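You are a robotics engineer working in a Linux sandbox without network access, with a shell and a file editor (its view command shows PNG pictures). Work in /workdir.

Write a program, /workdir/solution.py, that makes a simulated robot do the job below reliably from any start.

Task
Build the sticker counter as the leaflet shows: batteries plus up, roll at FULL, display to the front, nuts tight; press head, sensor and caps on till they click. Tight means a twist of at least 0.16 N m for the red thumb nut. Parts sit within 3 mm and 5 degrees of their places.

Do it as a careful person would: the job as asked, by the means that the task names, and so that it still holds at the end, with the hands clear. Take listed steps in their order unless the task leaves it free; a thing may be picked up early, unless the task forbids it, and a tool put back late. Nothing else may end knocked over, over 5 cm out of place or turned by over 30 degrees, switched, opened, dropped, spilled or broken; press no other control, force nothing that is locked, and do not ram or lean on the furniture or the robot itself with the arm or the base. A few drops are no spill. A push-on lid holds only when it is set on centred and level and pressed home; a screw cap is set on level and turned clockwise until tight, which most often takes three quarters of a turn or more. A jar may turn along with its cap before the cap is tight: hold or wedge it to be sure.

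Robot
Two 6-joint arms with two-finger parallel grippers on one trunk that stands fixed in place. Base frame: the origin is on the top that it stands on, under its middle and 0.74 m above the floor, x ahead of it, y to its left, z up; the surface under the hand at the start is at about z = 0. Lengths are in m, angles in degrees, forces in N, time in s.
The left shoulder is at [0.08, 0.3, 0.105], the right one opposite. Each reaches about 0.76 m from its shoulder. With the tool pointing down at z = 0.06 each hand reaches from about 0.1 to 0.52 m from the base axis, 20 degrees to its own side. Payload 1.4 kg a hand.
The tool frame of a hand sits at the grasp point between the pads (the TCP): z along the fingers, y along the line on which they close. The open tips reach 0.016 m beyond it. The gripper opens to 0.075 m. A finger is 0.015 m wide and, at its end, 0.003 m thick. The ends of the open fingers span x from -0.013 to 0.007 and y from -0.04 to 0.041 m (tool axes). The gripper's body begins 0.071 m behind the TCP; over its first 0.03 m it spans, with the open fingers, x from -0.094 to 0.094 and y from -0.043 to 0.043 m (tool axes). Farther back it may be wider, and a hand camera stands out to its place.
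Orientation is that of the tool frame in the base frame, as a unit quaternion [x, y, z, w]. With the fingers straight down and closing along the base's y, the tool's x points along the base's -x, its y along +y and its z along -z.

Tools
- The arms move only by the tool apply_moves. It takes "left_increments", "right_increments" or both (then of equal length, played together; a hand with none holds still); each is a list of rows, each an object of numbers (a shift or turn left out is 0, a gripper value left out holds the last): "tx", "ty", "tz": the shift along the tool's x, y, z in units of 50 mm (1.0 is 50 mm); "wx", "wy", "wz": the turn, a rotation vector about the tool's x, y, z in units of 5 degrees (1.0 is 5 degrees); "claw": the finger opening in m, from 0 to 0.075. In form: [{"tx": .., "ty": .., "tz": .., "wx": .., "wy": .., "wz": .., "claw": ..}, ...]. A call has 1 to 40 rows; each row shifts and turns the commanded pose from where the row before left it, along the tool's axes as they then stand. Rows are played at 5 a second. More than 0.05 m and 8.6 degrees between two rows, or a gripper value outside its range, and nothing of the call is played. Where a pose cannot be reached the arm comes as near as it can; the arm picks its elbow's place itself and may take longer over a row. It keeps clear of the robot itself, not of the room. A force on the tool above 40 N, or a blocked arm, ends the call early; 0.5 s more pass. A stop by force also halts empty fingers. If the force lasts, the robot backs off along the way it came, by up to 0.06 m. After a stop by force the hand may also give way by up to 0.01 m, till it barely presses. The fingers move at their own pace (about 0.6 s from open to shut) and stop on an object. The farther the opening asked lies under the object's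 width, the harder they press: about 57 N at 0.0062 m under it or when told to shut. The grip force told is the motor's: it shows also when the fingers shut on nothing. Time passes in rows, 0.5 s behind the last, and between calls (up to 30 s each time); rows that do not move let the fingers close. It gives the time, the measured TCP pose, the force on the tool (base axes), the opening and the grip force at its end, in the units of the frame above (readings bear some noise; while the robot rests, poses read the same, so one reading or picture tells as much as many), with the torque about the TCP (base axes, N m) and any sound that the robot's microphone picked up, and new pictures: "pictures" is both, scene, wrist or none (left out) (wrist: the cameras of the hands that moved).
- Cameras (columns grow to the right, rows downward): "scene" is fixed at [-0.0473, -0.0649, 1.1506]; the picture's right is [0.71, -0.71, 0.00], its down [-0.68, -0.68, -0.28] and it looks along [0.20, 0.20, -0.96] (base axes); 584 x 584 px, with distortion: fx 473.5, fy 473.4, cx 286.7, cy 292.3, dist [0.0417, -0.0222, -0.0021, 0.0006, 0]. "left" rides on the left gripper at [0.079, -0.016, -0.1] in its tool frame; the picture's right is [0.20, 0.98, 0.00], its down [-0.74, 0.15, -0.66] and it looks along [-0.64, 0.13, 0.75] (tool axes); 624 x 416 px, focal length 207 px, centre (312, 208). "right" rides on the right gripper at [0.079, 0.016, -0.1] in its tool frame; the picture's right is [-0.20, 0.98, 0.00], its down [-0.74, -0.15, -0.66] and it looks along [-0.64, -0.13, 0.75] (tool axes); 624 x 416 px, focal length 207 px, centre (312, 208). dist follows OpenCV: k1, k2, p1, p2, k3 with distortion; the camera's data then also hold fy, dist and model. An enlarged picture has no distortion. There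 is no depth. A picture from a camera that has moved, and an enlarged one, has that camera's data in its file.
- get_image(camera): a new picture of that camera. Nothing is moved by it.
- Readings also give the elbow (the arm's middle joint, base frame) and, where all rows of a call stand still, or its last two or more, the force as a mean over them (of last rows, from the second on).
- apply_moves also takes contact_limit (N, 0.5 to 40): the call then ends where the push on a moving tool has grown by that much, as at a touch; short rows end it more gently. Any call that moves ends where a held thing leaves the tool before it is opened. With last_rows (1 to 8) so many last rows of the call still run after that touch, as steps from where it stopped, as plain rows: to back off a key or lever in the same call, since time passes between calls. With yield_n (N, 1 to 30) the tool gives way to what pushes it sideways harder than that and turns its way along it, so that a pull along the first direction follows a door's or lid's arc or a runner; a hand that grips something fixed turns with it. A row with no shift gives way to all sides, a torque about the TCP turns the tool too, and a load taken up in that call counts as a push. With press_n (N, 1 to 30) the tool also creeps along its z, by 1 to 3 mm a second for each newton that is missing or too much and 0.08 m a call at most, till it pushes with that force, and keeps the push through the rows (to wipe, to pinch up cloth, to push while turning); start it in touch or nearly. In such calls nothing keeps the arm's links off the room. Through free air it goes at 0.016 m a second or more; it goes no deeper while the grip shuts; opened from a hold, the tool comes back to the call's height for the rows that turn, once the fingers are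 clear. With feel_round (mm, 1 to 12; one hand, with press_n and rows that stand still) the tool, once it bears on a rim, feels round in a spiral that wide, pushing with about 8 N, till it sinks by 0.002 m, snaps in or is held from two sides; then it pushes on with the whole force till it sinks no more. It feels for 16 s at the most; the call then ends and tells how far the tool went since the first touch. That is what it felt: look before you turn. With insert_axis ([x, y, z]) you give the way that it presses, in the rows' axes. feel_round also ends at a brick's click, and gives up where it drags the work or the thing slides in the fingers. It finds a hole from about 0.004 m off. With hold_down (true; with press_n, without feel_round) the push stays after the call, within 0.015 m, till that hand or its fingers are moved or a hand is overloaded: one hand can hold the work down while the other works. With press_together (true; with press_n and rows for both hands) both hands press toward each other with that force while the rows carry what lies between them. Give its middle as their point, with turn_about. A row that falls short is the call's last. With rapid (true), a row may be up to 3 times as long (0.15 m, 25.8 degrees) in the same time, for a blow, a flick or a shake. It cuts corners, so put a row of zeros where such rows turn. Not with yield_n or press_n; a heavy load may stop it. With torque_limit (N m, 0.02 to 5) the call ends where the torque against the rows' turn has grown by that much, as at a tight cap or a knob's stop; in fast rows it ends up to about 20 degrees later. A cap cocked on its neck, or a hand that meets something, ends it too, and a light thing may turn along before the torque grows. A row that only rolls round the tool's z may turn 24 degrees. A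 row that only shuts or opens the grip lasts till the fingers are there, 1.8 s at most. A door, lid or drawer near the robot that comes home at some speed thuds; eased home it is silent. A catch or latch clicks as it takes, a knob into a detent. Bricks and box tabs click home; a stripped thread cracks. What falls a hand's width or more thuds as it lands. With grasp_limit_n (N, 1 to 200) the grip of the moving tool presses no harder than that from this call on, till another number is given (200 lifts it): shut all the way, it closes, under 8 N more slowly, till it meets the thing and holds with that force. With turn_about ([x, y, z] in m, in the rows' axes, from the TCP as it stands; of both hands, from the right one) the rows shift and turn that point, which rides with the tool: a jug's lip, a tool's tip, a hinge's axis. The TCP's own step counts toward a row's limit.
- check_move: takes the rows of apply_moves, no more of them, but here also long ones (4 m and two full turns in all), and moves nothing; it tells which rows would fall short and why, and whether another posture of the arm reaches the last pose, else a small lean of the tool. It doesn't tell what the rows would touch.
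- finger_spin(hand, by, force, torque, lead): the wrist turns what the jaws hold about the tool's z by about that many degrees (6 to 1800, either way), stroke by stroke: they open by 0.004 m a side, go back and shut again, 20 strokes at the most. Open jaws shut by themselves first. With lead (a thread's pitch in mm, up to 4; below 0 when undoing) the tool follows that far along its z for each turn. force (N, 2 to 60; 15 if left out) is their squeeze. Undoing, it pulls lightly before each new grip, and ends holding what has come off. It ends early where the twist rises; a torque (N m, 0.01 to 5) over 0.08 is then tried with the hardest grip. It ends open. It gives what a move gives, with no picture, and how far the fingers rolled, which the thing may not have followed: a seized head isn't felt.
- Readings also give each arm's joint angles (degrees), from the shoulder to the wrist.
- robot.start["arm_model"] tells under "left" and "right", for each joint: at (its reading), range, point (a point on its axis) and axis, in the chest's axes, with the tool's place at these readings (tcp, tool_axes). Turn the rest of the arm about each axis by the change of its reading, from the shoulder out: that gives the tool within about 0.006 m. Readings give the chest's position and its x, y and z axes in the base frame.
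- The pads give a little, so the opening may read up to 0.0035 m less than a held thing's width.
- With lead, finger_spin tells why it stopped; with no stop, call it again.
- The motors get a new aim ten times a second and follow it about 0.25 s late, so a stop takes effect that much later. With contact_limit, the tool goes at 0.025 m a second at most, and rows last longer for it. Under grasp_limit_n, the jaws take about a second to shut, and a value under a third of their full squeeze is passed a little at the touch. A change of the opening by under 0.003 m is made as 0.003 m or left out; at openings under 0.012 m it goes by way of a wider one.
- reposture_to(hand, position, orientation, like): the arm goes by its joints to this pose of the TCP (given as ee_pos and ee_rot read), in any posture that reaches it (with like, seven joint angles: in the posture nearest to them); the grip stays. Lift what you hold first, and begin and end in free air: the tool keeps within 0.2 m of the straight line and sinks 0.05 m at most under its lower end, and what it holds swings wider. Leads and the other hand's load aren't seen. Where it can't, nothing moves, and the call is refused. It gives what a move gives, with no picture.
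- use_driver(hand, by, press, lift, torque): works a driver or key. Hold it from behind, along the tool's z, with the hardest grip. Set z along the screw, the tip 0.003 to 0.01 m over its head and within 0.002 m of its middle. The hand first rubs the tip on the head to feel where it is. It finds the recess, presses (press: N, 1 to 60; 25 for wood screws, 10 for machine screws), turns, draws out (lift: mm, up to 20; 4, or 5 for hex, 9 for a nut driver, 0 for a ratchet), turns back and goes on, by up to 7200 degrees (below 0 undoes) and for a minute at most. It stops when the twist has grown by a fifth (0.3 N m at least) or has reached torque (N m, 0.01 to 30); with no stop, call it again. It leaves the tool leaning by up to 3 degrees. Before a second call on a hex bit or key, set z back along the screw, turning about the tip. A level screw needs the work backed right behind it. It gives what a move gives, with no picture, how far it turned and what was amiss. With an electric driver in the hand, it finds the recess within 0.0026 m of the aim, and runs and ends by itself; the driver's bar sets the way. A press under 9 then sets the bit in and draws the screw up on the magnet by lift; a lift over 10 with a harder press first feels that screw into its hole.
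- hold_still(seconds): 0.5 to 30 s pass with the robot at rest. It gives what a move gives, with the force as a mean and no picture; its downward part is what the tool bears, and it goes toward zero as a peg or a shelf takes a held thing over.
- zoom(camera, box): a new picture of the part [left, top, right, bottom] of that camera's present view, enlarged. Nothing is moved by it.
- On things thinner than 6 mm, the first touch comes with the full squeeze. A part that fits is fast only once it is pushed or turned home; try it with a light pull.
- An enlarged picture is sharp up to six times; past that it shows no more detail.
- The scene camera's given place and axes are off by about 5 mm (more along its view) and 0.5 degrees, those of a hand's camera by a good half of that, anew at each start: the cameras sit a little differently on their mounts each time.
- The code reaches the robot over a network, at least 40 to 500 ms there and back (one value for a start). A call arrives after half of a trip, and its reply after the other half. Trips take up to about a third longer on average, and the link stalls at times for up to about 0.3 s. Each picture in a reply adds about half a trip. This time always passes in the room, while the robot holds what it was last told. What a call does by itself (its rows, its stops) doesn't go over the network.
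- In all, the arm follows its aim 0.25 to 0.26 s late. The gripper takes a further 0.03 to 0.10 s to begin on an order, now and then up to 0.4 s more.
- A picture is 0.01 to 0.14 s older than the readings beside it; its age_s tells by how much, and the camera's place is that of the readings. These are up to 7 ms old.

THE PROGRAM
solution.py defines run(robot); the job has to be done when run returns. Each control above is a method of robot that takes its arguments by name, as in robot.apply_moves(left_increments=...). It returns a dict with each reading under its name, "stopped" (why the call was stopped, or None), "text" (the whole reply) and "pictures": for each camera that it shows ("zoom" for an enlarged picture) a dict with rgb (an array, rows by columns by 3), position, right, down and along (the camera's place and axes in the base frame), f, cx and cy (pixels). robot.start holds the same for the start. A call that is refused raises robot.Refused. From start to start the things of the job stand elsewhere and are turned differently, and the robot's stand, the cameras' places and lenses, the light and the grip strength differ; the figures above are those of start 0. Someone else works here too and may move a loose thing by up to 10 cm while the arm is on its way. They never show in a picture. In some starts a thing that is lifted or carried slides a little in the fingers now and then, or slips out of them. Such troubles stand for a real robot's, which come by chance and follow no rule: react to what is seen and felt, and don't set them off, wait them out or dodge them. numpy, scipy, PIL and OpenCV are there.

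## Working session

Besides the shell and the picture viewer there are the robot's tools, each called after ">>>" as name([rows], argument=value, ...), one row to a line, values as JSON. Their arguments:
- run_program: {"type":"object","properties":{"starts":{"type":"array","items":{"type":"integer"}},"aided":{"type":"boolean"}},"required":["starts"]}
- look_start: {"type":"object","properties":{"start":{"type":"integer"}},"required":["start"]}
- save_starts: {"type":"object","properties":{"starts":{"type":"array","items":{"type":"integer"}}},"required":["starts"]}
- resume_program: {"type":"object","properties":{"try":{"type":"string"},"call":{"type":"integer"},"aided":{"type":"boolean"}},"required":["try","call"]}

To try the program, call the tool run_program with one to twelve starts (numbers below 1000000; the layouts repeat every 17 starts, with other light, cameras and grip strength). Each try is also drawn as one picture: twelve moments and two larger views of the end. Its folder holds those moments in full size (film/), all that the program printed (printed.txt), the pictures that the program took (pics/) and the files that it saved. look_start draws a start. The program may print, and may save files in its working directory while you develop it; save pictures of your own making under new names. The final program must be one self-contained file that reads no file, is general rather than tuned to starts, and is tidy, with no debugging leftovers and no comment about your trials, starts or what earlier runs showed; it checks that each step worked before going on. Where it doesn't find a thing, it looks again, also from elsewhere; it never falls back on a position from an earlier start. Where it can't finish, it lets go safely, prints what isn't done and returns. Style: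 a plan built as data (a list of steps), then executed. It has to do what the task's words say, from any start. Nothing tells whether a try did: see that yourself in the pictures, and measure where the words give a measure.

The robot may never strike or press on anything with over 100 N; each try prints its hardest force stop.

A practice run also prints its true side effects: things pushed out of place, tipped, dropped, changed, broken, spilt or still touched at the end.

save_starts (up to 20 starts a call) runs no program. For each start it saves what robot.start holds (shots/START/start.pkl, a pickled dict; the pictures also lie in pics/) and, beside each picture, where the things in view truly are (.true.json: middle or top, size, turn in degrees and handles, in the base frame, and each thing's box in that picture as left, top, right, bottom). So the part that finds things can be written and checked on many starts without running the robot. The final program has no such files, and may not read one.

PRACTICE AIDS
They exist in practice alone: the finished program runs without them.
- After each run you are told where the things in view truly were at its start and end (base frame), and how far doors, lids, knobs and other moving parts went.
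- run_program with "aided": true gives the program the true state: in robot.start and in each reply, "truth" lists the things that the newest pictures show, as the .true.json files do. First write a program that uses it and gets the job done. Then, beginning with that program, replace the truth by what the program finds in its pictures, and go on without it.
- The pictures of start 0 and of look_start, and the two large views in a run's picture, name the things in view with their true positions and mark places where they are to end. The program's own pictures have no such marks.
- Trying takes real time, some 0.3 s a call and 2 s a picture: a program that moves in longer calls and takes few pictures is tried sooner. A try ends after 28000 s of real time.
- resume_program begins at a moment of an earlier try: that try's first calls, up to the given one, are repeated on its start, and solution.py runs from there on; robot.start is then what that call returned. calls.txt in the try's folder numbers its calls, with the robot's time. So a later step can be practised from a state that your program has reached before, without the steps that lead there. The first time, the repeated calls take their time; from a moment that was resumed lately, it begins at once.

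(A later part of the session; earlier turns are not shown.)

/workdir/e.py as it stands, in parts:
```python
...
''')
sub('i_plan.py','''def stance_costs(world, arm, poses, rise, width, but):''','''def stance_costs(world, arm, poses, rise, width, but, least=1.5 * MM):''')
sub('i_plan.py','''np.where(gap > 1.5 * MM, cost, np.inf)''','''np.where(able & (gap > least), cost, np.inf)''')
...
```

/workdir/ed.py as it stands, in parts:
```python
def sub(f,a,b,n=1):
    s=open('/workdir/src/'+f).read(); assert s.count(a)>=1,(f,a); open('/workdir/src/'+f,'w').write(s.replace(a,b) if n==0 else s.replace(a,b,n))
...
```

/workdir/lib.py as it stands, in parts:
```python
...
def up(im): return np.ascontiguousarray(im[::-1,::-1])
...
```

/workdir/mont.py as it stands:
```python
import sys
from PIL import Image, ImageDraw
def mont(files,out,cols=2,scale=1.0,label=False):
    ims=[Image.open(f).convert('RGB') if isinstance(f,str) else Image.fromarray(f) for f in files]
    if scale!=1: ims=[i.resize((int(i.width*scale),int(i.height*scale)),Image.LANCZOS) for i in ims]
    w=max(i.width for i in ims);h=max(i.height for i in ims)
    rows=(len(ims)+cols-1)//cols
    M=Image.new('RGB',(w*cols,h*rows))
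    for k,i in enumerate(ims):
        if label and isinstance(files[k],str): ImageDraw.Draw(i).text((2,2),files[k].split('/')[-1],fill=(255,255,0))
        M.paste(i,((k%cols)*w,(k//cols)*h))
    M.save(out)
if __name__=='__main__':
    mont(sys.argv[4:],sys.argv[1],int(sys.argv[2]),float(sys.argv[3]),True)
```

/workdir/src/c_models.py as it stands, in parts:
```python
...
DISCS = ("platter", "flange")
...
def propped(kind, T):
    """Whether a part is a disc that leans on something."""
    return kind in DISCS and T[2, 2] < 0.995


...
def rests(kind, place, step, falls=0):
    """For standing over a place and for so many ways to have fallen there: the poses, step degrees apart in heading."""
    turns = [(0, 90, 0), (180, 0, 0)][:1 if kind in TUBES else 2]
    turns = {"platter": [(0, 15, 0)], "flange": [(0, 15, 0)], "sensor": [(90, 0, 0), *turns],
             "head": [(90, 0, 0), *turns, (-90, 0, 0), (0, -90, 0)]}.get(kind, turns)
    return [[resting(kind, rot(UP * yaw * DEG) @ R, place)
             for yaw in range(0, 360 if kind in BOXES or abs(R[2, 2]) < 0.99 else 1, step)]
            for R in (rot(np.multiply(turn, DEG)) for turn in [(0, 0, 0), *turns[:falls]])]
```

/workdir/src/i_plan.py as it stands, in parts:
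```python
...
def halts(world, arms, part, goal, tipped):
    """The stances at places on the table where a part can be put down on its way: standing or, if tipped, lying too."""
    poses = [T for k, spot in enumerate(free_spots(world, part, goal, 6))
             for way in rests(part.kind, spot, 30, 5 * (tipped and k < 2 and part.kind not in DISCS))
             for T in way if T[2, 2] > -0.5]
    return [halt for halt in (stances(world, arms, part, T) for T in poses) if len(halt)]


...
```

```bash
cd /workdir && cat src/k_job.py src/l_run.py
```

```text
# ---------------------------------------------------------------- the job

# at: the place on the base; gates: the heights of the part's foot at which it has to pass something; seat: that at
# which it is home (all mm); finish: what is left to do there.
Step = namedtuple("Step", "name kind at gates seat finish")
PLAN = (
    [Step(f"battery {k + 1}", "battery", at, (45.6,), 20.5, "set") for k, at in enumerate(CELLS)]
    + [Step("sensor", "sensor", SOCKET, (29.5,), 20, "click"), Step("head", "head", HOLDER, (71, 45.6), 20, "click")]
    + [Step(f"bush {k + 1}", "bush", at, (100, 85.3), 20, "set") for k, at in enumerate(SPINDLES)]
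    + [Step(f"platter {k + 1}", "platter", at, (100, 85.3), 32, "set") for k, at in enumerate(SPINDLES)]
    + [Step("full roll", "roll", SPINDLES[0], (100, 68), 36, "set"),
       Step("empty core", "core", SPINDLES[1], (100, 68), 36, "set")]
    + [Step(f"flange {k + 1}", "flange", at, (100, 85.3), 70, "set") for k, at in enumerate(SPINDLES)]
    + [Step(f"nut {k + 1}", "nut", at, (100,), 86, "tighten") for k, at in enumerate(SPINDLES)]
    + [Step(f"roller {k + 1}", "roller", at, (78,), 34, "set") for k, at in enumerate(PINS)]
    + [Step(f"cap {k + 1}", "cap", at, (78,), 70, "click") for k, at in enumerate(PINS)]
)
# Ever wider guesses at how a part has moved in the fingers (degrees about their line, mm along the tool's x and z),
# and the fit that is good enough to stop at.
SLIDES = [(grid([0], [0, -2, 2], [0, -2, 2]), 0.6), (grid([0], [-8, -5, -2, 2, 5, 8], [-2, 1, 4, 7, 10]), 0.6),
          (grid(np.arange(-24, 25, 7), [0], [0, 4]), 0.42), (grid(np.arange(-90, 91, 9), [-5, 0, 5], [0, 4, 8]), 0)]
# Where else the base may be, to a hand's measure (mm), and how widely it is sought from there.
BASE_SHIFTS = [(0, 0, 1), (5, 0, 1), (-5, 0, 1), (0, 5, 1), (0, -5, 1), (0, 0, 3)]
HOVER = 8 * MM
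TRIES = 10
PITCH = 1.3  # of the nuts' thread (mm a turn)
SNUG, TIGHT = 0.2, 0.38  # the twists (N m) at which a nut is at its seat and, with the joints' friction, surely tight


def on_axis(step, height, spin=0.0):
    """The pose on the base of a step's part with its foot at a height (mm)."""
    return upright(*np.multiply([*step.at, height], MM), spin)


def rise_of(step):
    """How far the hand goes straight up from a part that it has fitted."""
    return max((step.gates[0] - step.seat) * MM + HOVER, lift_of(step.kind, np.eye(4)))


class Job(Eyes):
    def __init__(self, robot):
        super().__init__(robot)
        self.fitted = {}
        self.subject = None  # the loose or held part of the step at hand

    def choose(self, step):
        """The loose part for a step, so that it and its like travel least."""
        parts = self.world.loose(step.kind)
        goals = [(self.world.base.T @ on_axis(s, s.seat))[:3, 3] for s in PLAN[PLAN.index(step):] if s.kind == step.kind]
        if not parts:
            raise DeadEnd(f"no {step.kind} was found")
        return min(itertools.permutations(parts),
                   key=lambda row: sum(norm(p.T[:3, 3] - g) ** 2 for p, g in zip(row, goals)) - (row[0].T[2, 3] > 0.012))[0]

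    def pick(self, part, stance):
        arm, kind = self.arms[stance.arm], part.kind
        part.T, lift = stance.rest, lift_of(kind, stance.rest) * UP
        self.travel(arm, shifted(part.T @ stance.tool, lift), min(stance.opening, 0.075))
        view = self.picture(arm, part.box(0.012))
        fit = observe(kind, part.T, view, 0.01, self.world.screens([part])).fit
        note('   hover', '0 sup %.2f' % fit.support, (fit.T - part.T)[:3, 3] / MM, untwist(inv(part.T) @ fit.T)[:3] / DEG)
        dev.show(view, [(part.model, fit.T)])
        if fit.support < 0.25:
            raise PartMoved(f"the {kind} is not where it was")
        T = fit.T
        if not stands(T):  # one view tells the depth of a fallen part poorly
            rise, sight = (middle_of(kind, T) - middle_of(kind, part.T))[2], view.T[:3, 3] - middle_of(kind, T)
            T = shifted(T, sight / sight[2] * (np.clip(rise, -4 * MM, 6 * MM) - rise))
        grasp = T @ stance.tool
        self.world.awkward.append(grasp)
        for goal, options in ((shifted(grasp, lift), {}), (shifted(grasp, 2 * MM * UP), {"contact_limit": 6})):
            if not arm.move(goal, **options):
                raise Setback(f"the fingers met something on their way to the {kind}")
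            if arm.short and norm((arm.T - goal)[:3, 3]) > min(2 + 2 * len(self.world.awkward), 9) * MM:
                raise Awkward(f"the hand can't get to the {kind} this way")
        arm.settle(grasp[:3, 3], 0.8 * MM)
        arm.grip(0.0, grasp_limit_n=GRASPS[kind].force)
        note('   gripped', arm.width / MM, 'F', arm.force)
        if abs(arm.width - stance.width + 0.001) > 0.004:
            raise Setback(f"the fingers missed the {kind}")
        self.world.awkward.pop()
        part.grip, part.stance, part.width, arm.load = inv(arm.T) @ T, stance, arm.width, part
        part.grip[1, 3] -= middle_of(kind, part.grip)[1]
        arm.shift(lift)
        arm.recentre()

    def measure_load(self, arm, view):
        """Finds how the part sits in the fingers; it may have slid or swung there."""
        part, tool, pinch = arm.load, view.T @ inv(arm.kinematics.mount), pose(None, PINCH)
        A = adjoint(inv(pinch) @ part.grip)
        prior = A.T @ spread([0.4, 1.5, 0.6], [2.5, 0.6, 2]) @ A
        best = (-1, None)
        for slides, enough in SLIDES:
            for swing, x, z in slides:
                T = tool @ pinch @ pose(rot([0, swing * DEG, 0]), (x * MM, 0, z * MM)) @ inv(pinch) @ part.grip
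                fit = fit_part(part.kind, T, view, prior, (3, 2, 1))
                best = max(best, (fit.support - 0.002 * norm([min(abs(swing), 30), x, z]), fit), key=lambda b: b[0])
            if best[0] > enough:
                break
        note('   in hand', 'sup %.2f n %d' % (best[1].support, best[1].count), untwist(inv(pinch) @ inv(tool) @ best[1].T @ inv(part.grip) @ pinch) / np.repeat([DEG, MM], 3), len(slides))
        part.grip = inv(tool) @ best[1].T
        part.T = arm.T @ part.grip

    def put_down(self, arm, stance):
        """Lays or stands the held part on the table."""
        part, kind = arm.load, arm.load.kind
        lift = lift_of(kind, stance.rest) * UP
        self.travel(arm, shifted(stance.rest @ stance.tool, lift))
        part.T = arm.T @ part.grip
        view = arm.picture(part.box(0.006))
        self.measure_load(arm, view)
        dev.show(view, [(part.model, part.T)])
        askew = turn_onto(part.T[:3, 2], stance.rest[:3, 2])
        if norm(askew) > stance.slack + 12 * DEG:
            raise Setback(f"the {kind} has swung in the fingers")
        if norm(askew) > stance.slack + 2 * DEG:
            arm.move(pose(rot(askew - unit(askew) * stance.slack) @ arm.T[:3, :3], arm.T[:3, 3]))
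        for limit in (4, 8):
            arm.shift(-(underside(kind, arm.T @ part.grip) + 8 * MM) * UP, 0.003, contact_limit=limit)
            note('   down at %.1f askew %.0f' % (underside(kind, arm.T @ part.grip) / MM, norm(askew) / DEG))
            if underside(kind, arm.T @ part.grip) < 8 * MM:
                self.let_go(arm, lift)
                part.T = settled(kind, part.T, middle_of(kind, part.T) * [1, 1, 0])
                return
        self.world.bare &= norm((MAP - part.T[:3, 3])[..., :2]) > 0.04
        raise Setback(f"the place for the {kind} is taken")

    def let_go(self, arm, lift):
        part = arm.load
        arm.ease()
        part.T, part.grip, arm.load = arm.T @ part.grip, None, None
        arm.grip(arm.width + RELEASE)
        arm.shift(lift)
        arm.recentre()

    def sight_base(self, views, held=(), last=None):
        """The pose of the base in the measure of the hand that took the views, the first of which is a whole one.
        last: where that hand saw it just before."""
        world, best = self.world, Fit(None, None, 0, 0)
        model, others = world.assembly(), [(part.model, part.T) for part in [*world.loose(), *held]]
        for x, y, leeway in BASE_SHIFTS:
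            T = (world.base.T if last is None else last) @ upright(x * MM, y * MM)
            reaches = (8, 4, 2) if leeway == 1 else (20, 12, 6, 3)
            rough = fit_edges(model, T, views[:1], spread(leeway, 4 * leeway), reaches, others)
            best = max(best, fit_edges(model, rough.T, views, spread(0.5, 2), (3, 2, 1), others), key=lambda fit: fit.support)
            if best.support > 0.62:
                break
        note('   base', 'sup %.2f n %d' % (best.support, best.count), untwist(inv(world.base.T) @ best.T) / np.repeat([DEG, MM], 3), x, y, leeway)
        for view in views[1:]: dev.show(view, others[len(others) - len(held):] + [(model, best.T)])
        if best.support < 0.35:
            raise BaseMoved("the base is not where it was")
        return best.T

    def look_down(self, arm, last=None):
        """Measures the held part and, in the same view, the base under it."""
        part = arm.load
        part.T = arm.T @ part.grip
        views = [arm.picture(), arm.picture(np.r_[part.box(0.004), [part.T[:3, 3] - 0.035 * UP]])]
        self.measure_load(arm, views[1])
        if not stands(part.T):
            raise Setback(f"the {part.kind} has swung in the fingers")
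        return self.sight_base(views, [part], last)

    def lower(self, arm, step, base):
        """Threads the held part through its gates till it is home or sure to slide there.  Returns the base as last seen."""
        part, gates, misses, jams = arm.load, list(step.gates), 0, 0
        spin = 0 if part.kind in BOXES else heading(inv(base) @ arm.T @ part.grip)
        home = step.seat + 2.5 if step.finish == "set" else step.gates[-1] - 3

        def tool(z):
            return base @ on_axis(step, z, spin) @ inv(part.grip)

        def height():
            return put(inv(base), (arm.T @ part.grip)[:3, 3])[2] / MM

        def say(what): off = inv(base @ on_axis(step, 0)) @ arm.T @ part.grip; note('   %s %.1f' % (what, height()), off[:2, 3] / MM, 'tilt', off[:2, 2] / DEG, 'F', arm.force, 'w %.1f' % (arm.width / MM))
        while misses < 15 and jams < 4:
            last = len(gates) == 1
            if misses % 5 < 2:
                arm.move(tool(gates[0] + 3))
                if last and not misses + jams:
                    base = self.look_down(arm, base)
                arm.settle(tool(gates[0] + 2.5)[:3, 3], 0.5 * MM if last else 1.0 * MM)
                say('over')
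            else:
                arm.rub(tool(gates[0])[:3, 3], (0.7 * (misses % 5) - 0.1) * (1 + 0.35 * (misses // 5)) * MM)
                say('rubbed')
            way = ((step.seat - 6 if last else gates[1] + 3) - height()) * MM * base[:3, 2]
            if arm.shift(way, 0.002, contact_limit=5) and not last:
                gates, misses = gates[1:], 0
                continue
            say('stopped at')
            if home < height() and (misses % 5 in (0, 4) or height() < gates[0] - 1.5):
                base = self.look_down(arm, base)
                say('seen')
            if home < height() < gates[0] - 1.5:
                arm.press(10, 4)
                arm.ease()
                say('pushed to')
            if height() <= home or (jams and step.finish == "set" and height() < step.gates[-1] - 5):
                return base
            if height() < gates[0] - 1.5:
                gates = [height(), *[gate for gate in gates[1:] if gate < height() - 4]]
                misses, jams = 0, jams + 1
            else:
                misses += 1
        raise Setback(f"the {part.kind} did not go in")

    def click(self, arm, step):
        """Presses the held part on till it clicks."""
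        for force in (28, 28, 30):
            if "snap" not in arm.sounds:
                arm.press(force, 10)
                arm.ease()
        if "snap" not in arm.sounds:
            raise Setback(f"the {step.kind} did not click")

    def height_of(self, step, part, view, base, heights):
        """The height (mm), near one of the heights, at which a view shows a part in a step's place; infinite if it doesn't."""
        others = self.world.screens([part])
        prior = spread([0.3, 0.3, 1], [0.8, 0.8, 3])
        fit = max((fit_part(part.kind, base @ on_axis(step, z), view, prior, (3, 2, 1), others) for z in heights),
                  key=lambda fit: fit.support)
        note('   placed', 'sup %.2f n %d col %.2f' % (fit.support, fit.count, match(part.kind, fit.T, np.zeros((1, 3)), view, others).score[0]), put(inv(base @ on_axis(step, step.seat)), fit.T[:3, 3]) / MM)
        dev.show(view, [(part.model, fit.T)])
        return put(inv(base), fit.T[:3, 3])[2] / MM if fit.support > 0.42 else np.inf

    def take_as_fitted(self, step, part, height):
        """Books a part that was seen at a height in a step's place, if that is low enough."""
        if height < (step.gates[0] if step.finish == "tighten" else step.seat + 4):
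            self.fitted[step], self.subject = part, None
            part.seat = on_axis(step, height if step.finish == "tighten" else step.seat)
            self.world.move_base(self.world.base.T)
        return step in self.fitted

    def insert(self, step, stance):
        arm, part = self.arms[stance.arm], self.subject
        hover = (step.gates[0] - step.seat) * MM + HOVER
        self.travel(arm, shifted(stance.rest @ stance.tool, hover * UP))
        arm.sounds = ""
        base = self.lower(arm, step, self.look_down(arm))
        self.world.move_base(base)
        if step.finish == "click":
            self.click(arm, step)
            part.clicked = True
        self.let_go(arm, rise_of(step) * UP)
        near = put(inv(base), part.T[:3, 3])[2] / MM if step.finish == "tighten" else step.seat
        height = self.height_of(step, part, self.picture(arm, part.box(0.012)), base, near + np.array([0, -3, 3]))
        if not self.take_as_fitted(step, part, height):
            raise Setback(f"the {part.kind} is not seen in its place")

    def tighten(self, step):
        """Screws a nut down stroke by stroke, tightens it in small steps, and sees that it is at its seat."""
        nut, opening = self.fitted[step], width_of("nut", 0) + RELEASE
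        arm, lean, spins = plan_strokes(self.world, self.arms, nut, self.world.base.T @ on_axis(step, step.seat))
        note('   strokes', arm.side, lean / DEG, spins[[0, -1]] / DEG)
        base, middle = self.world.base.T, len(spins) // 2

        def tool(above, spin):
            return tool_at("nut", base @ on_axis(step, step.seat + above), spin, lean)

        self.travel(arm, tool(30, spins[middle]), opening)
        base = self.sight_base([arm.picture(), arm.picture(nut.box(0.03))])
        arm.move(tool(30, spins[middle]))
        if not arm.move(tool(3, spins[middle]), contact_limit=8):
            raise Setback("the fingers met something on their way to the nut")
        reached, snug, tight = middle, False, False
        for _ in range(int(24 * np.pi / np.ptp(spins))):
            arm.play([arm.aim_for(tool(3, spin)) for spin in spins[reached::-1]])
            arm.recentre()
            arm.settle(tool(3, spins[0])[:3, 3], 1.2 * MM)
            arm.grip(0.0, grasp_limit_n=40 if snug else 20)
            if abs(arm.width - width_of("nut", 0)) > 4 * MM:
                raise Setback("the fingers missed the nut")
            turns = np.arange(3, 90, 3) * DEG if snug else spins[0] - spins[1:]
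            aims = [arm.aim_for(tool(2.5 - PITCH * turn / (2 * np.pi), spins[0] - turn))
                    for turn in turns[turns <= np.ptp(spins)]]
            if snug:
                snug = tight = arm.wring(aims, TIGHT)
            else:
                snug = not arm.play(aims, torque_limit=SNUG)
            reached = int(abs(wrap(spins - heading(inv(base) @ arm.T) + np.pi)).argmin())
            note('   stroke', reached, 'twist %.2f' % arm.twist, (arm.T - tool(3, spins[reached]))[:3, 3] / MM, arm.force)
            arm.grip(opening)
            if tight:
                break
        arm.play([arm.aim_for(tool(4, spin)) for spin in np.linspace(spins[reached], spins[middle], abs(reached - middle) + 1)])
        arm.move(tool(30, spins[middle]))
        views = [arm.picture(), self.picture(arm, nut.box(0.03))]
        nut.seat = on_axis(step, step.seat)
        self.world.move_base(base)
        height = self.height_of(step, nut, views[1], self.sight_base(views, last=base), step.seat + np.arange(0, 11, 2.5))
        if not tight or height > step.seat + 3:
            raise Setback("the nut is not tight")

    def bring(self, step):
        """Takes a part to its place, by way of the table if one grasp won't do."""
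        part = self.subject = self.choose(step)
        for _ in range(6):
            goal = self.world.base.T @ on_axis(step, step.seat)
            carry = plan_carry(self.world, self.arms, part, goal, rise_of(step))
            self.pick(part, carry.start)
            if np.array_equal(carry.end.rest, goal):
                return self.insert(step, carry.end)
            self.put_down(self.arms[carry.end.arm], carry.end)
            if not stands(carry.start.rest):
                views = self.inspect(part)
                if part not in self.world.parts:
                    break
                if part.kind == "head":
                    self.find_display(part, views)
        raise Setback(f"the {part.kind} is not ready to be fitted")

    def check_place(self, step, part):
        """Looks from two sides whether a part is on the axis of its step, and books it there."""
        place = put(self.world.base.T @ on_axis(step, step.seat), 0.7 * part.height * UP)
        for along in self.world.base.T[:3, 1::-1].T:
            views = self.look_at(place, part.radius + 0.04, along)
            if views:
                base = self.sight_base(views)
                height = self.height_of(step, part, views[1], base, np.arange(step.seat, step.gates[0], 3.5))
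                if np.isfinite(height):
                    part.T = self.world.base.T @ on_axis(step, height)
                    self.world.parts.append(part)
                    if step.finish != "click" or part.clicked:
                        self.take_as_fitted(step, part, height)
                    return True
        return False

    def empty_hands(self):
        """Backs both hands out and puts down what they still hold."""
        for arm in self.arms:
            if arm.load:
                arm.load.T = arm.T @ arm.load.grip
            arm.back_out()
        for arm in self.arms:
            if arm.load:
                self.put_down(arm, plan_unload(self.world, self.arms, arm))

    def recover(self, step, setback):
        """Empties the hands and finds out where the base and the step's part are now."""
        world, part = self.world, self.subject
        if isinstance(setback, BaseMoved):
            for arm in self.arms:
                arm.back_out()
            self.find_base()
        was_held = any(arm.holds() for arm in self.arms)
        self.empty_hands()
        if was_held or step in self.fitted or isinstance(setback, Awkward):
            return
        self.upset = part is not None and not (isinstance(setback, PartMoved) and stands(part.T))
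        if part in world.parts:
            part.grip, self.last_seen[part.kind] = None, middle_of(part.kind, part.T)
            world.parts.remove(part)
            if norm((inv(world.base.T @ on_axis(step, 0)) @ part.T)[:2, 3]) < 0.03 and self.check_place(step, part):
                return
        self.search(step.kind)

    def do(self, step):
        if step not in self.fitted:
            self.bring(step)
        if step.finish == "tighten":
            self.tighten(step)

    def persist(self, step):
        """Does a step, and after a setback recovers and tries again, unless it gets nowhere.  Tells whether it was done."""
        self.subject, self.world.awkward, setbacks = None, [], []
        while len(setbacks) < TRIES and sum(isinstance(setback, DeadEnd) for setback in setbacks) < 4:
            try:
                if setbacks:
                    self.recover(step, setbacks[-1])
                self.do(step)
                return True
            except Setback as setback:
                setbacks.append(setback)
                print(f"{step.name}: {setback}")
                dev.setback(self, step, setback)
        return False

    def leave(self):
        """Lets go of everything and takes the hands out of the way."""
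        for _ in range(3):
            try:
                self.empty_hands()
                for arm in self.arms:
                    self.travel(arm, look_pose(arm.side, *PARK), 0.0)
                return
            except Setback as setback:
                print(f"leaving: {setback}")


def run(robot):
    job, steps = Job(robot), list(PLAN)
    for _ in range(3):
        try:
            job.survey()
            break
        except Setback as setback:
            print(f"survey: {setback}")
    while job.world.base is not None and steps and job.persist(steps[0]):
        print(f"{steps.pop(0).name}: done")
    job.leave()
    print("Not done: " + ", ".join(step.name for step in steps) if steps else "The sticker counter is built.")
```

```bash
cd /workdir && cat mk.sh final.py lib.py; ls; cat dev*.py 2>/dev/null | head -120; grep -n "" runs/032_start89/calls.txt | wc -l; grep -n -i "slip\|left the\|leaves" runs/032_start89/calls.txt | head; ls -la --time-style=full-iso runs/032_start89/pics | sed -n '4p;$p'
```

```text
#!/bin/bash
# mk.sh [LAST [STATE]]: development build
cd /workdir; cat src/[a-y]_*.py rec.py > solution.py
echo "dev.LAST = ${1:-20}" >> solution.py
[ -n "$2" ] && echo "dev.STATE = '$2'" >> solution.py
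python3 -c "import ast;ast.parse(open('solution.py').read())"
"""builds the tidy solution.py from src/ and reports unused names"""
import ast, glob, re, sys, collections
lines = ''.join(open(f).read() for f in sorted(glob.glob('/workdir/src/[a-y]_*.py'))).split('\n')
lines = [l for l in lines if not re.search(r'\bnote\(|\bdev\.|\bsay\(', l)]
s = '\n'.join(lines)
s = re.sub(r'\n+(# -{20,})', r'\n\n\n\1', s)
s = re.sub(r'\n{4,}', '\n\n\n', s).rstrip() + '\n'
out = sys.argv[1] if len(sys.argv) > 1 else '/workdir/solution.py'
open(out, 'w').write(s)
tree = ast.parse(s)
loads = collections.Counter(n.id for n in ast.walk(tree) if isinstance(n, ast.Name) and isinstance(n.ctx, ast.Load))
attrs = collections.Counter(n.attr for n in ast.walk(tree) if isinstance(n, ast.Attribute) and isinstance(n.ctx, ast.Load))
for n in tree.body:
    names = [n.name] if isinstance(n, (ast.FunctionDef, ast.ClassDef)) else [x.id for x in ast.walk(n) if isinstance(x, ast.Name) and isinstance(x.ctx, ast.Store)] if isinstance(n, ast.Assign) else [a.asname or a.name for a in n.names] if isinstance(n, (ast.Import, ast.ImportFrom)) else []
    for name in names:
        if not loads[name] and name != 'run': print('unused global', name)
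    if isinstance(n, ast.ClassDef):
        for m in n.body:
            if isinstance(m, ast.FunctionDef) and not attrs[m.name] and m.name != '__init__': print('unused method', n.name, m.name)
for name in {n.attr for n in ast.walk(tree) if isinstance(n, ast.Attribute) and isinstance(n.ctx, ast.Store)}:
    if not attrs[name]: print('unused attribute', name)
import builtins
defined = {x.id for x in ast.walk(tree) if isinstance(x, ast.Name) and isinstance(x.ctx, ast.Store)} | {x.name for x in ast.walk(tree) if isinstance(x, (ast.FunctionDef, ast.ClassDef, ast.ExceptHandler))} | {x.arg for x in ast.walk(tree) if isinstance(x, ast.arg)} | {a.asname or a.name for x in ast.walk(tree) if isinstance(x, (ast.Import, ast.ImportFrom)) for a in x.names} | set(dir(builtins))
print('undefined', set(loads) - defined)
for f in ast.walk(tree):
    if isinstance(f, ast.FunctionDef):
        ld = {x.id for x in ast.walk(f) if isinstance(x, ast.Name) and isinstance(x.ctx, ast.Load)}
        st = {x.id for x in ast.walk(f) if isinstance(x, ast.Name) and isinstance(x.ctx, ast.Store)} | {a.arg for a in f.args.args}
        if st - ld - {'_', 'self'}: print('unused local', f.name, st - ld - {'_', 'self'})
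print(len(s.split('\n')), 'lines; longest', max(map(len, s.split('\n'))))
# loads the parts in src/ into one namespace for offline work
import glob as _g
from dev import *
class dev:
    show=staticmethod(lambda *a:0);setback=staticmethod(lambda *a:0)
def note(*a):
    if 'heard' not in str(a[0]): print(*[('%.3g' % x) if isinstance(x, float) else x for x in a])
for _f in sorted(_g.glob('/workdir/src/[a-y]_*.py')): exec(compile(open(_f).read(),_f,'exec'))
from mont import mont
def draw(view,model,T,sc=1,col=(255,0,0),im=None,px=4,others=()):
    im=cv2.resize(view.rgb.astype(np.uint8),None,fx=sc,fy=sc,interpolation=cv2.INTER_CUBIC) if im is None else im
    for u in outline(model,T,view,px,others).uv: cv2.circle(im,tuple(np.round(((u+.5)*sc-.5)*16).astype(int)),10,col,-1,cv2.LINE_AA,4)
    return im
import gzip
def state(path):
    class U(pickle.Unpickler):
        def persistent_load(s,name): return None if name=='robot' else globals()[name]
    job=U(gzip.open(path,'rb')).load()
    for k,v in dict(upset=False,subject=None).items(): job.__dict__.setdefault(k,v)
    job.world.__dict__.setdefault('awkward',[]);job.world.__dict__.setdefault('clutter',job.world.bare&False);job.__dict__.setdefault('last_seen',{})
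    for k in ('broad','top'): job.world.__dict__.setdefault(k,None)
    job.world.__dict__.setdefault('empty',job.world.bare.copy())
    for a in job.arms: a.__dict__.setdefault('shut',False);a.__dict__.setdefault('way_in',a.read[:3,3])
    for p in job.world.parts: p.clicked=False;p.model=KINDS[p.kind].model
    return job
def views_of(d,job,first=0):
    """call number -> view, as the program had it"""
    st,log=load(d,False);A={a.side:a for a in job.arms};V={}
    for a in job.arms: a.take(st)
    for i,(n,kw,r) in enumerate(log):
        if isinstance(r,str): continue
        if 'left_ee_pos' in r:
            for a in job.arms: a.take(r)
        if n in('zoom','get_image') and kw['camera'] in A and i+1>=first:
            a=A[kw['camera']];p=list(r['pictures'].values())[0];v=View(dict(p,rgb=rd(p['file'])));v.arm=a;v.read=a.read;v.T=a.kinematics.camera(v);v.screens=[(hand_screen(a.width),inv(a.kinematics.mount))];v.enlarged=n=='zoom';v.tool=v.T@inv(a.kinematics.mount);v.width=a.width
            V[i+1]=v
    return V,log
def up(im): return np.ascontiguousarray(im[::-1,::-1])
U6=np.repeat([DEG,MM],3)

def cases(pattern,tag):
    """recorded close-range measurements, with the world as it was"""
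    for d in sorted(glob.glob('/workdir/runs/'+pattern)):
        job=state(d+'/state00.pkl');A={a.side:a for a in job.arms};w=job.world
        for c in pickle.load(open(d+'/close.pkl','rb')):
            if c['tag']!=tag: continue
            w.base.T=c['base'];w.parts=[]
            for kind,T,seat,grip in c['parts']: p=Thing(kind,T);p.seat=seat;p.grip=grip;w.parts.append(p)
            c['part']=w.parts[c['subject']] if c['subject'] is not None else None
            def make(x):
                a=A[x['side']];v=View(dict(x['pic'],rgb=rd('/workdir/'+x['pic']['file'])));v.arm=a;a.read=v.read=x['read'];a.width=x['width'];v.T=a.kinematics.camera(v)
                v.screens=[(hand_screen(a.width),inv(a.kinematics.mount))];v.enlarged=v.f>230;v.white=table_colour(v,w.screens(),a.white);return v
            c['id']='%s:%d'%(d.split('start')[1],c['views'][-1]['call']);c['get']=lambda c=c:[make(x) for x in c['views']]
            yield c,job
_state=state
def state(path):
    job=_state(path);w=job.world;w.base.model=BASE;job.__dict__.setdefault('leads',{})
    for p in w.parts: p.model=KINDS[p.kind].model
    return job
bat2.py
bat3.py
c1.py
c3.py
chk.py
close_raw.pkl
cmp10.py
d1.py
dev.py
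disp.py
disp2.py
ds.py
e.py
ed.py
exp_head.py
f.sh
fake0.py
fake1.py
final.py
geo2.py
geo5.py
grab.py
kin.py
lib.py
m1.py
mk.sh
mont.py
n.sh
old
pics
rec.py
runs
shots
smoke.py
solution.py
src
st.py
start0
sv.py
t.py
t10.py
t11.py
t12.py
t13.py
t2.py
t3.py
t4.py
t5.py
t6.py
t7.py
t8.py
t9.py
tq.py
v
w1.py
x1.py
x2.py
x3.py
import pickle,glob,os,json,numpy as np,cv2
np.set_printoptions(precision=2,suppress=True,linewidth=200)
def rd(f): return cv2.imread(f)[...,::-1].copy()
def load(d,pics=True):
    """start, calls of a recorded try, with the pictures put back"""
    start,log=pickle.load(open(d+'/rec.pkl','rb'))
    files=sorted(glob.glob(d+'/pics/*.png'),key=lambda f:int(os.path.basename(f).split('_')[0]))
    first=[f for f in files if os.path.basename(f).startswith('000')];files=[f for f in files if f not in first]
    for c,p in start.get('pictures',{}).items():
        if os.path.exists(f'{d}/pics/000_{c}.png'): p['file']=f'{d}/pics/000_{c}.png';p['rgb']=rd(p['file'])
    n=sum(len(r.get('pictures',{})) for _,_,r in log if isinstance(r,dict));files=files[len(files)-n:] if n else []
    for name,kw,r in log:
        if isinstance(r,dict):
            for c,p in r.get('pictures',{}).items():
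                f=next(f for f in files if f.endswith(c+'.png'));files.remove(f);p['file']=f
                if pics: p['rgb']=rd(f)
    return start,log
class Replay:
    class Refused(Exception): pass
    class End(BaseException): pass
    def __init__(s,d,stop=None): s.start,s.log=load(d,False);s.i=0;s.stop=stop or len(s.log)
    def __getattr__(s,name):
        def call(**kw):
            if s.i>=s.stop: raise s.End()
            n,k,r=s.log[s.i];s.i+=1
            if n!=name: raise s.End(f'call {s.i}: {n} recorded, {name} asked')
            if isinstance(r,str): raise s.Refused(r)
            r=dict(r);r['pictures']={c:dict(p,rgb=rd(p['file'])) for c,p in r.get('pictures',{}).items()}
            return r
        return call
def truth(s):
    a={}
    for c in ['scene','left','right']:
        for x in json.load(open(f'/workdir/shots/{s%17}/pics/000_{c}.true.json'))['things']: a[(x['name'],tuple(x['centre']))]=x
    return list(a.values())
615
-rw-r--r-- 1 agent agent    197 1970-01-01 00:00:00.000000000 +0000 000_left.json
-rw-r--r-- 1 agent agent 276903 1970-01-01 00:00:00.000000000 +0000 670_zoom.png
```

```bash
cd /workdir && cat rec.py; cat runs/032_start89/calls.txt | awk 'NR>=330 && NR<=420' | cut -c1-130; ls -ld --time-style=full-iso runs/02[6-9]* runs/03* | awk '{print $7,$9}' | tail -50; cat ed.py
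```

```text
# ---- development recorder ----
import pickle as _pk, traceback as _tb, time as _time, resource as _res, os as _os
np.set_printoptions(precision=1, suppress=True, linewidth=200)
_LOG = []
_T0 = _time.monotonic()
_NOTES = []
def _strip(r):
    r = dict(r)
    if 'pictures' in r:
        r['pictures'] = {c: {k: v for k, v in p.items() if k != 'rgb'} for c, p in r['pictures'].items()}
    return r
def note(*a):
    _NOTES.append('[%d] ' % (len(_LOG) + dev.offset) + ' '.join(('%.3g' % x) if isinstance(x, float) else str(x) for x in a))
class _Rec:
    def __init__(s, robot):
        s._r = robot; s.start = robot.start; s.Refused = robot.Refused
    def __getattr__(s, name):
        def call(**kw):
            if _time.monotonic() - _T0 > dev.WALL or _time.process_time() > dev.CPU: raise RuntimeError('WATCHDOG')
            try:
                r = getattr(s._r, name)(**kw)
            except s._r.Refused as e:
                _LOG.append((name, kw, 'REFUSED ' + str(e))); note('REFUSED', name, e); raise
            _LOG.append((name, kw, _strip(r)))
            return r
        return call
class _P(_pk.Pickler):
    def persistent_id(s, o):
        if isinstance(o, _Rec): return 'robot'
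        if isinstance(o, type) and globals().get(o.__name__) is o and o.__module__ == __name__: return o.__name__
class dev:
    WALL = 5400; CPU = 1100; offset = 0; shown = 0; LAST = 20; STATE = None
    def show(view, things):
        im = np.ascontiguousarray(view.rgb.astype(np.uint8)[..., ::-1])
        for i, (m, T) in enumerate(things):
            for u in outline(m, T, view, 6, things[:i] + things[i + 1:]).uv: cv2.circle(im, tuple(np.round(u * 16).astype(int)), 12, [(255, 0, 255), (0, 255, 0), (255, 255, 0)][i % 3], -1, cv2.LINE_AA, 4)
        dev.shown += 1; cv2.imwrite('s%04d_%03d.jpg' % (len(_LOG) + dev.offset, dev.shown), im[::-1, ::-1])
    def save(job, k, name=None):
        job.done = k; job.calls = len(_LOG) + dev.offset; room, job.world.room = job.world.room, None
        import gzip
        with gzip.open('state%02d.pkl' % (name or k), 'wb', 1) as f: _P(f).dump(job)
        job.world.room = room; note('state', name or k, 'cpu %.0f mem %d' % (_time.process_time(), _res.getrusage(0).ru_maxrss / 1000))
    def load(path, robot):
        import gzip
        class U(_pk.Unpickler):
            def persistent_load(s, name): return robot if name == 'robot' else globals()[name]
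        job = U(gzip.open(path, 'rb')).load(); job.world.chart(); return job
    def resume(robot):
        for path in (dev.STATE or '').split():
            job = dev.load('/workdir/' + path, robot)
            if all(norm(a.read[:3, 3] - robot.start[a.side + '_ee_pos']) < .002 for a in job.arms): dev.offset = job.calls; return job
        assert robot.start['t'] < 1, 'no state fits'
    def setback(job, step, e):
        dev.count += 1
        note('SETBACK', e, [(a.T @ a.load.grip)[:3, 3] / MM for a in job.arms if a.load]); job.pending = e
        dev.save(job, PLAN.index(step), 30 + dev.count)
    count = 0; FAULTS = {}
def print(*a):
    note('PRINT', *a)
    if 'done' not in str(a[0]): __builtins__['print'](str(a[0])[:60], len(_LOG) + dev.offset) if isinstance(__builtins__, dict) else __builtins__.print(str(a[0])[:60], len(_LOG) + dev.offset)
def _run(robot):
    job = dev.resume(robot) or Job(robot)
    if job.world.base is None:
        job.survey()
    failed = []
    for step in PLAN[job.__dict__.get('done', 0):dev.LAST]:
        e, job.pending = job.__dict__.get('pending'), None
        if e:
            try: job.recover(step, e)
            except Setback as e2: note('SETBACK in resumed recovery', e2)
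        else: dev.save(job, PLAN.index(step))
        note(step.name.upper())
        if not job.persist(step):
            failed.append(step.name); job.leave()
            if len(failed) > 2: break
        job.pending = None
    job.leave()
    dev.save(job, dev.LAST); print('FAILED', failed) if failed else print('ALL OK')
def run(robot):
    try:
        _run(_Rec(robot))
    except Exception:
        note(_tb.format_exc()); print('CRASH', _tb.format_exc()[-70:])
    finally:
        _pk.dump((_strip(robot.start), _LOG), open('rec.pkl', 'wb'))
        open('notes.txt', 'w').write('\n'.join(_NOTES) + '\n')
330 719.4 s apply_moves
331 719.7 s get_image
332 720.3 s zoom
333 738.1 s apply_moves
334 744.3 s apply_moves
335 744.6 s get_image
336 745.2 s zoom
337 770.1 s apply_moves
338 770.5 s get_image
339 771.1 s zoom
340 797.5 s apply_moves
341 801.8 s apply_moves
342 802.1 s get_image
343 802.7 s zoom
344 825.0 s apply_moves
345 825.4 s get_image
346 826.0 s zoom
347 848.5 s apply_moves
348 848.8 s get_image
349 849.4 s zoom
350 873.3 s apply_moves
351 873.6 s get_image
352 874.2 s zoom
353 903.6 s apply_moves
354 908.4 s apply_moves
355 908.8 s get_image
356 909.4 s zoom
357 935.8 s apply_moves
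358 944.7 s apply_moves
359 945.1 s get_image
360 945.7 s zoom
361 980.3 s apply_moves
362 980.6 s get_image
363 981.2 s zoom
364 1013.1 s apply_moves
365 1014.6 s apply_moves
366 1018.7 s apply_moves
367 1019.1 s get_image
368 1019.7 s zoom
369 1024.6 s apply_moves
370 1025.0 s get_image
371 1025.6 s zoom
372 1030.6 s apply_moves
373 1031.0 s get_image
374 1031.6 s zoom
375 1061.8 s apply_moves
376 1062.2 s get_image
377 1062.8 s zoom
378 1090.9 s apply_moves
379 1092.4 s apply_moves
380 1092.8 s get_image
381 1095.1 s apply_moves
382 1095.5 s get_image
383 1099.4 s apply_moves
384 1099.8 s get_image
385 1101.7 s apply_moves
386 1102.1 s get_image
387 1104.4 s apply_moves
388 1104.8 s get_image
389 1106.7 s apply_moves
390 1107.1 s get_image
391 1109.2 s apply_moves
392 1109.6 s get_image
393 1112.1 s apply_moves
394 1112.4 s get_image
395 1118.6 s apply_moves
396 1121.9 s apply_moves
397 1122.2 s get_image
398 1125.0 s apply_moves
399 1125.3 s get_image
400 1130.2 s apply_moves
401 1130.6 s get_image
402 1132.5 s apply_moves
403 1132.9 s get_image
404 1135.2 s apply_moves
405 1135.6 s get_image
406 1137.6 s apply_moves
407 1137.9 s get_image
408 1140.2 s apply_moves
409 1140.6 s get_image
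410 1143.0 s apply_moves
411 1143.3 s get_image
412 1179.4 s apply_moves
413 1186.1 s apply_moves
414 1186.5 s get_image
415 1187.0 s zoom
416 1209.2 s apply_moves
417 1213.5 s apply_moves
418 1213.9 s get_image
419 1214.5 s zoom
420 1233.2 s apply_moves
20:34:44.705522543 runs/026_start61
20:34:51.385522243 runs/026_start62
20:34:39.965522756 runs/026_start63
20:33:29.969525899 runs/026_start64
20:34:49.481522328 runs/026_start65
20:31:45.113530608 runs/026_start66
20:36:51.701516840 runs/026_start67
20:34:45.521522506 runs/026_start68
20:35:08.449521477 runs/026_start69
20:37:52.477514110 runs/026_start70
20:36:39.137517404 runs/026_start71
20:37:53.469514066 runs/026_start72
21:22:03.877395039 runs/027_start61
21:19:10.257402836 runs/027_start62
21:19:05.529403048 runs/027_start63
21:17:55.009406215 runs/027_start64
20:59:14.641456530 runs/027_start65
21:19:03.777403127 runs/027_start67
20:59:24.413456091 runs/027_start69
21:19:06.833402990 runs/027_start70
22:17:51.313244709 runs/028_start73
22:12:18.133259672 runs/028_start74
22:12:20.669259558 runs/028_start75
22:26:41.089220918 runs/028_start76
22:15:27.717251158 runs/028_start77
22:12:27.033259272 runs/028_start78
22:15:42.229250506 runs/028_start79
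22:24:34.357226609 runs/028_start80
22:18:08.973243916 runs/028_start81
22:21:08.817235840 runs/028_start82
22:13:43.125255855 runs/028_start83
22:16:21.897248725 runs/028_start84
22:38:09.045190022 runs/029_start80
23:58:47.772972720 runs/032_start85
23:59:42.184970277 runs/032_start86
00:00:39.040967723 runs/032_start87
00:00:08.924969076 runs/032_start88
00:12:30.440935775 runs/032_start89
00:01:31.072965387 runs/032_start90
00:00:47.640967337 runs/032_start91
00:01:04.092966598 runs/032_start92
00:00:39.720967693 runs/032_start93
23:56:02.244980154 runs/032_start94
23:58:28.148973602 runs/032_start96
23:59:45.756970116 runs/032_start97
def sub(f,a,b,n=1):
    s=open('/workdir/src/'+f).read(); assert s.count(a)>=1,(f,a); open('/workdir/src/'+f,'w').write(s.replace(a,b) if n==0 else s.replace(a,b,n))
def cut(f,a,b,new):
    """replaces from the start of a up to (not including) b; b None: to the end"""
    s=open('/workdir/src/'+f).read(); i=s.index(a); j=len(s) if b is None else s.index(b,i+1); open('/workdir/src/'+f,'w').write(s[:i]+new+s[j:])
```

```bash
cd /workdir && python3 - <<'E'
from ed import *
sub('c_models.py','''    """Whether a part is a disc that leans on something."""
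    return kind in DISCS and T[2, 2] < 0.995''','''    """Whether a part is a wide one that leans on something."""
    return T[2, 2] < 0.995 and (kind in DISCS or (kind == "roll" and T[2, 2] > 0.8))''')
sub('c_models.py','''    turns = {"platter": [(0, 15, 0)], "flange": [(0, 15, 0)], "sensor": [(90, 0, 0), *turns],''','''    turns = {"platter": [(0, 15, 0)], "flange": [(0, 15, 0)], "roll": [(0, 15, 0), *turns], "sensor": [(90, 0, 0), *turns],''')
sub('i_plan.py','''             for way in rests(part.kind, spot, 30, 5 * (tipped and k < 2 and part.kind not in DISCS))
             for T in way if T[2, 2] > -0.5]''','''             for way in rests(part.kind, spot, 30, 5 * (tipped and k < 2))
             for T in way if T[2, 2] > -0.5 and not propped(part.kind, T)]''')
E
diff -r src old/src_030; cat > t14.py <<'E'
import json,time
from lib import *
d='runs/032_start89';files=sorted(glob.glob(d+'/pics/*zoom.json'),key=lambda f:int(f.split('/')[-1].split('_')[0]))
ims=[]
for f in files:
    n=int(f.split('/')[-1].split('_')[0])
    if n<270 or n>420: continue
    im=cv2.imread(f[:-5]+'.png');im=cv2.resize(up(im),(208,139));cv2.putText(im,str(n),(3,18),0,.6,(0,255,255),2);ims.append(im)
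ims+=[0*ims[0]]*(-len(ims)%7)
cv2.imwrite('v/a.png',np.vstack([np.hstack(ims[k:k+7]) for k in range(0,len(ims),7)]))
E
python3 t14.py; sed -n 1,161p src/a_geom.py | grep -n "class View" ; grep -n "class View" -A45 src/*.py | cut -d- -f3- | head -70; grep -n "def table_colour" -A16 src/*.py | cut -d- -f3-
```

```text
diff -r src/c_models.py old/src_030/c_models.py
124,125c124,125
<     """Whether a part is a wide one that leans on something."""
<     return T[2, 2] < 0.995 and (kind in DISCS or (kind == "roll" and T[2, 2] > 0.8))
---
>     """Whether a part is a disc that leans on something."""
>     return kind in DISCS and T[2, 2] < 0.995
143c143
<     turns = {"platter": [(0, 15, 0)], "flange": [(0, 15, 0)], "roll": [(0, 15, 0), *turns], "sensor": [(90, 0, 0), *turns],
---
>     turns = {"platter": [(0, 15, 0)], "flange": [(0, 15, 0)], "sensor": [(90, 0, 0), *turns],
diff -r src/i_plan.py old/src_030/i_plan.py
214,215c214,215
<              for way in rests(part.kind, spot, 30, 5 * (tipped and k < 2))
<              for T in way if T[2, 2] > -0.5 and not propped(part.kind, T)]
---
>              for way in rests(part.kind, spot, 30, 5 * (tipped and k < 2 and part.kind not in DISCS))
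>              for T in way if T[2, 2] > -0.5]
src/d_fit.py:4:class View:
    """A picture with its camera pose T and the things (model, pose) that screen it."""

    def __init__(self, picture):
        self.rgb = np.ascontiguousarray(picture["rgb"], np.uint8)
        u, _, vt = np.linalg.svd(np.array([picture["right"], picture["down"], picture["along"]]).T)
        self.T = pose(u @ vt, picture["position"])
        self.f, self.middle = picture["f"], np.array([picture["cx"], picture["cy"]]) - 0.5
        self.size = np.array(self.rgb.shape[1::-1])
        self.screens, self.enlarged = [], False
        self.memo = {}

    def pixels(self, X):
        """Pixels of points in the camera's frame."""
        return self.middle + self.f * X[..., :2] / np.maximum(X[..., 2:], 1e-3)

    def project(self, X):
        return self.pixels(put(inv(self.T), X))

    def inside(self, uv, border=0):
        return ((uv >= border) & (uv <= self.size - 1 - border)).all(-1)

    def on_level(self, uv, z):
        """Where the rays through pixels meet the level z (far off, if they rise)."""
        rays = np.concatenate([(uv - self.middle) / self.f, np.ones_like(uv[..., :1])], -1) @ self.T[:3, :3].T
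        return self.T[:3, 3] + rays * ((z - self.T[2, 3]) / np.minimum(rays[..., 2:], -1e-3))

    def sample(self, uv, image=None):
        uv = uv.astype(np.float32)
        return cv2.remap(self.rgb if image is None else image, uv[..., 0], uv[..., 1],
                         cv2.INTER_LINEAR, borderMode=cv2.BORDER_REPLICATE).astype(np.float32)

    def shows(self, X, others=()):
        """Which points are in the picture and not screened."""
        Xc = put(inv(self.T), X)
        ok = (Xc[:, 2] > 0.02) & self.inside(self.pixels(Xc), 4)
        for model, T in [(m, self.T @ C) for m, C in self.screens] + in_the_way(others, self.T[:3, 3], X[ok]):
            M = inv(T)
            ok[ok] = ~hidden(model, put(M, self.T[:3, 3]), put(M, X[ok]))
        return ok


Outline = namedtuple("Outline", "X uv normal piece")
Fit = namedtuple("Fit", "T info support count")


src/f_detect.py:39:def table_colour(view, things, white=None):
    """The log colour of the table in a view; white is what it mostly is for this camera."""
    uv = grid(np.arange(8.0, view.size[0], 12), np.arange(8.0, view.size[1], 12))
    X, log = view.on_level(uv, 0), np.log(view.sample(uv[None])[0] + 4)
    ok = (norm(X - view.T[:3, 3]) < 0.45) & view.shows(X, things)
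    if white is None:
        return np.median(log[ok], 0)
    ok &= (np.ptp(log - white, axis=1) < 0.06) & (abs(log - white)[:, 1] < 0.6)
    return white + (np.percentile((log - white)[ok, 1], 55) if ok.sum() > 30 else 0)


def in_range(log, stuff, softness=1.0):
    """How much (0 to 1) log colours look like the stuff."""
    tones = np.stack([log[..., 0] - log[..., 1], log[..., 2] - log[..., 1], log[..., 1]], -1)
    low, high = np.array(COLOURS[stuff], np.float32).T
    nearest = tones.clip(low, high)
    excess = (tones - nearest) / (softness * (0.2 * abs(nearest) + np.float32([0.012, 0.012, 0.05])).clip(None, 0.15))
```

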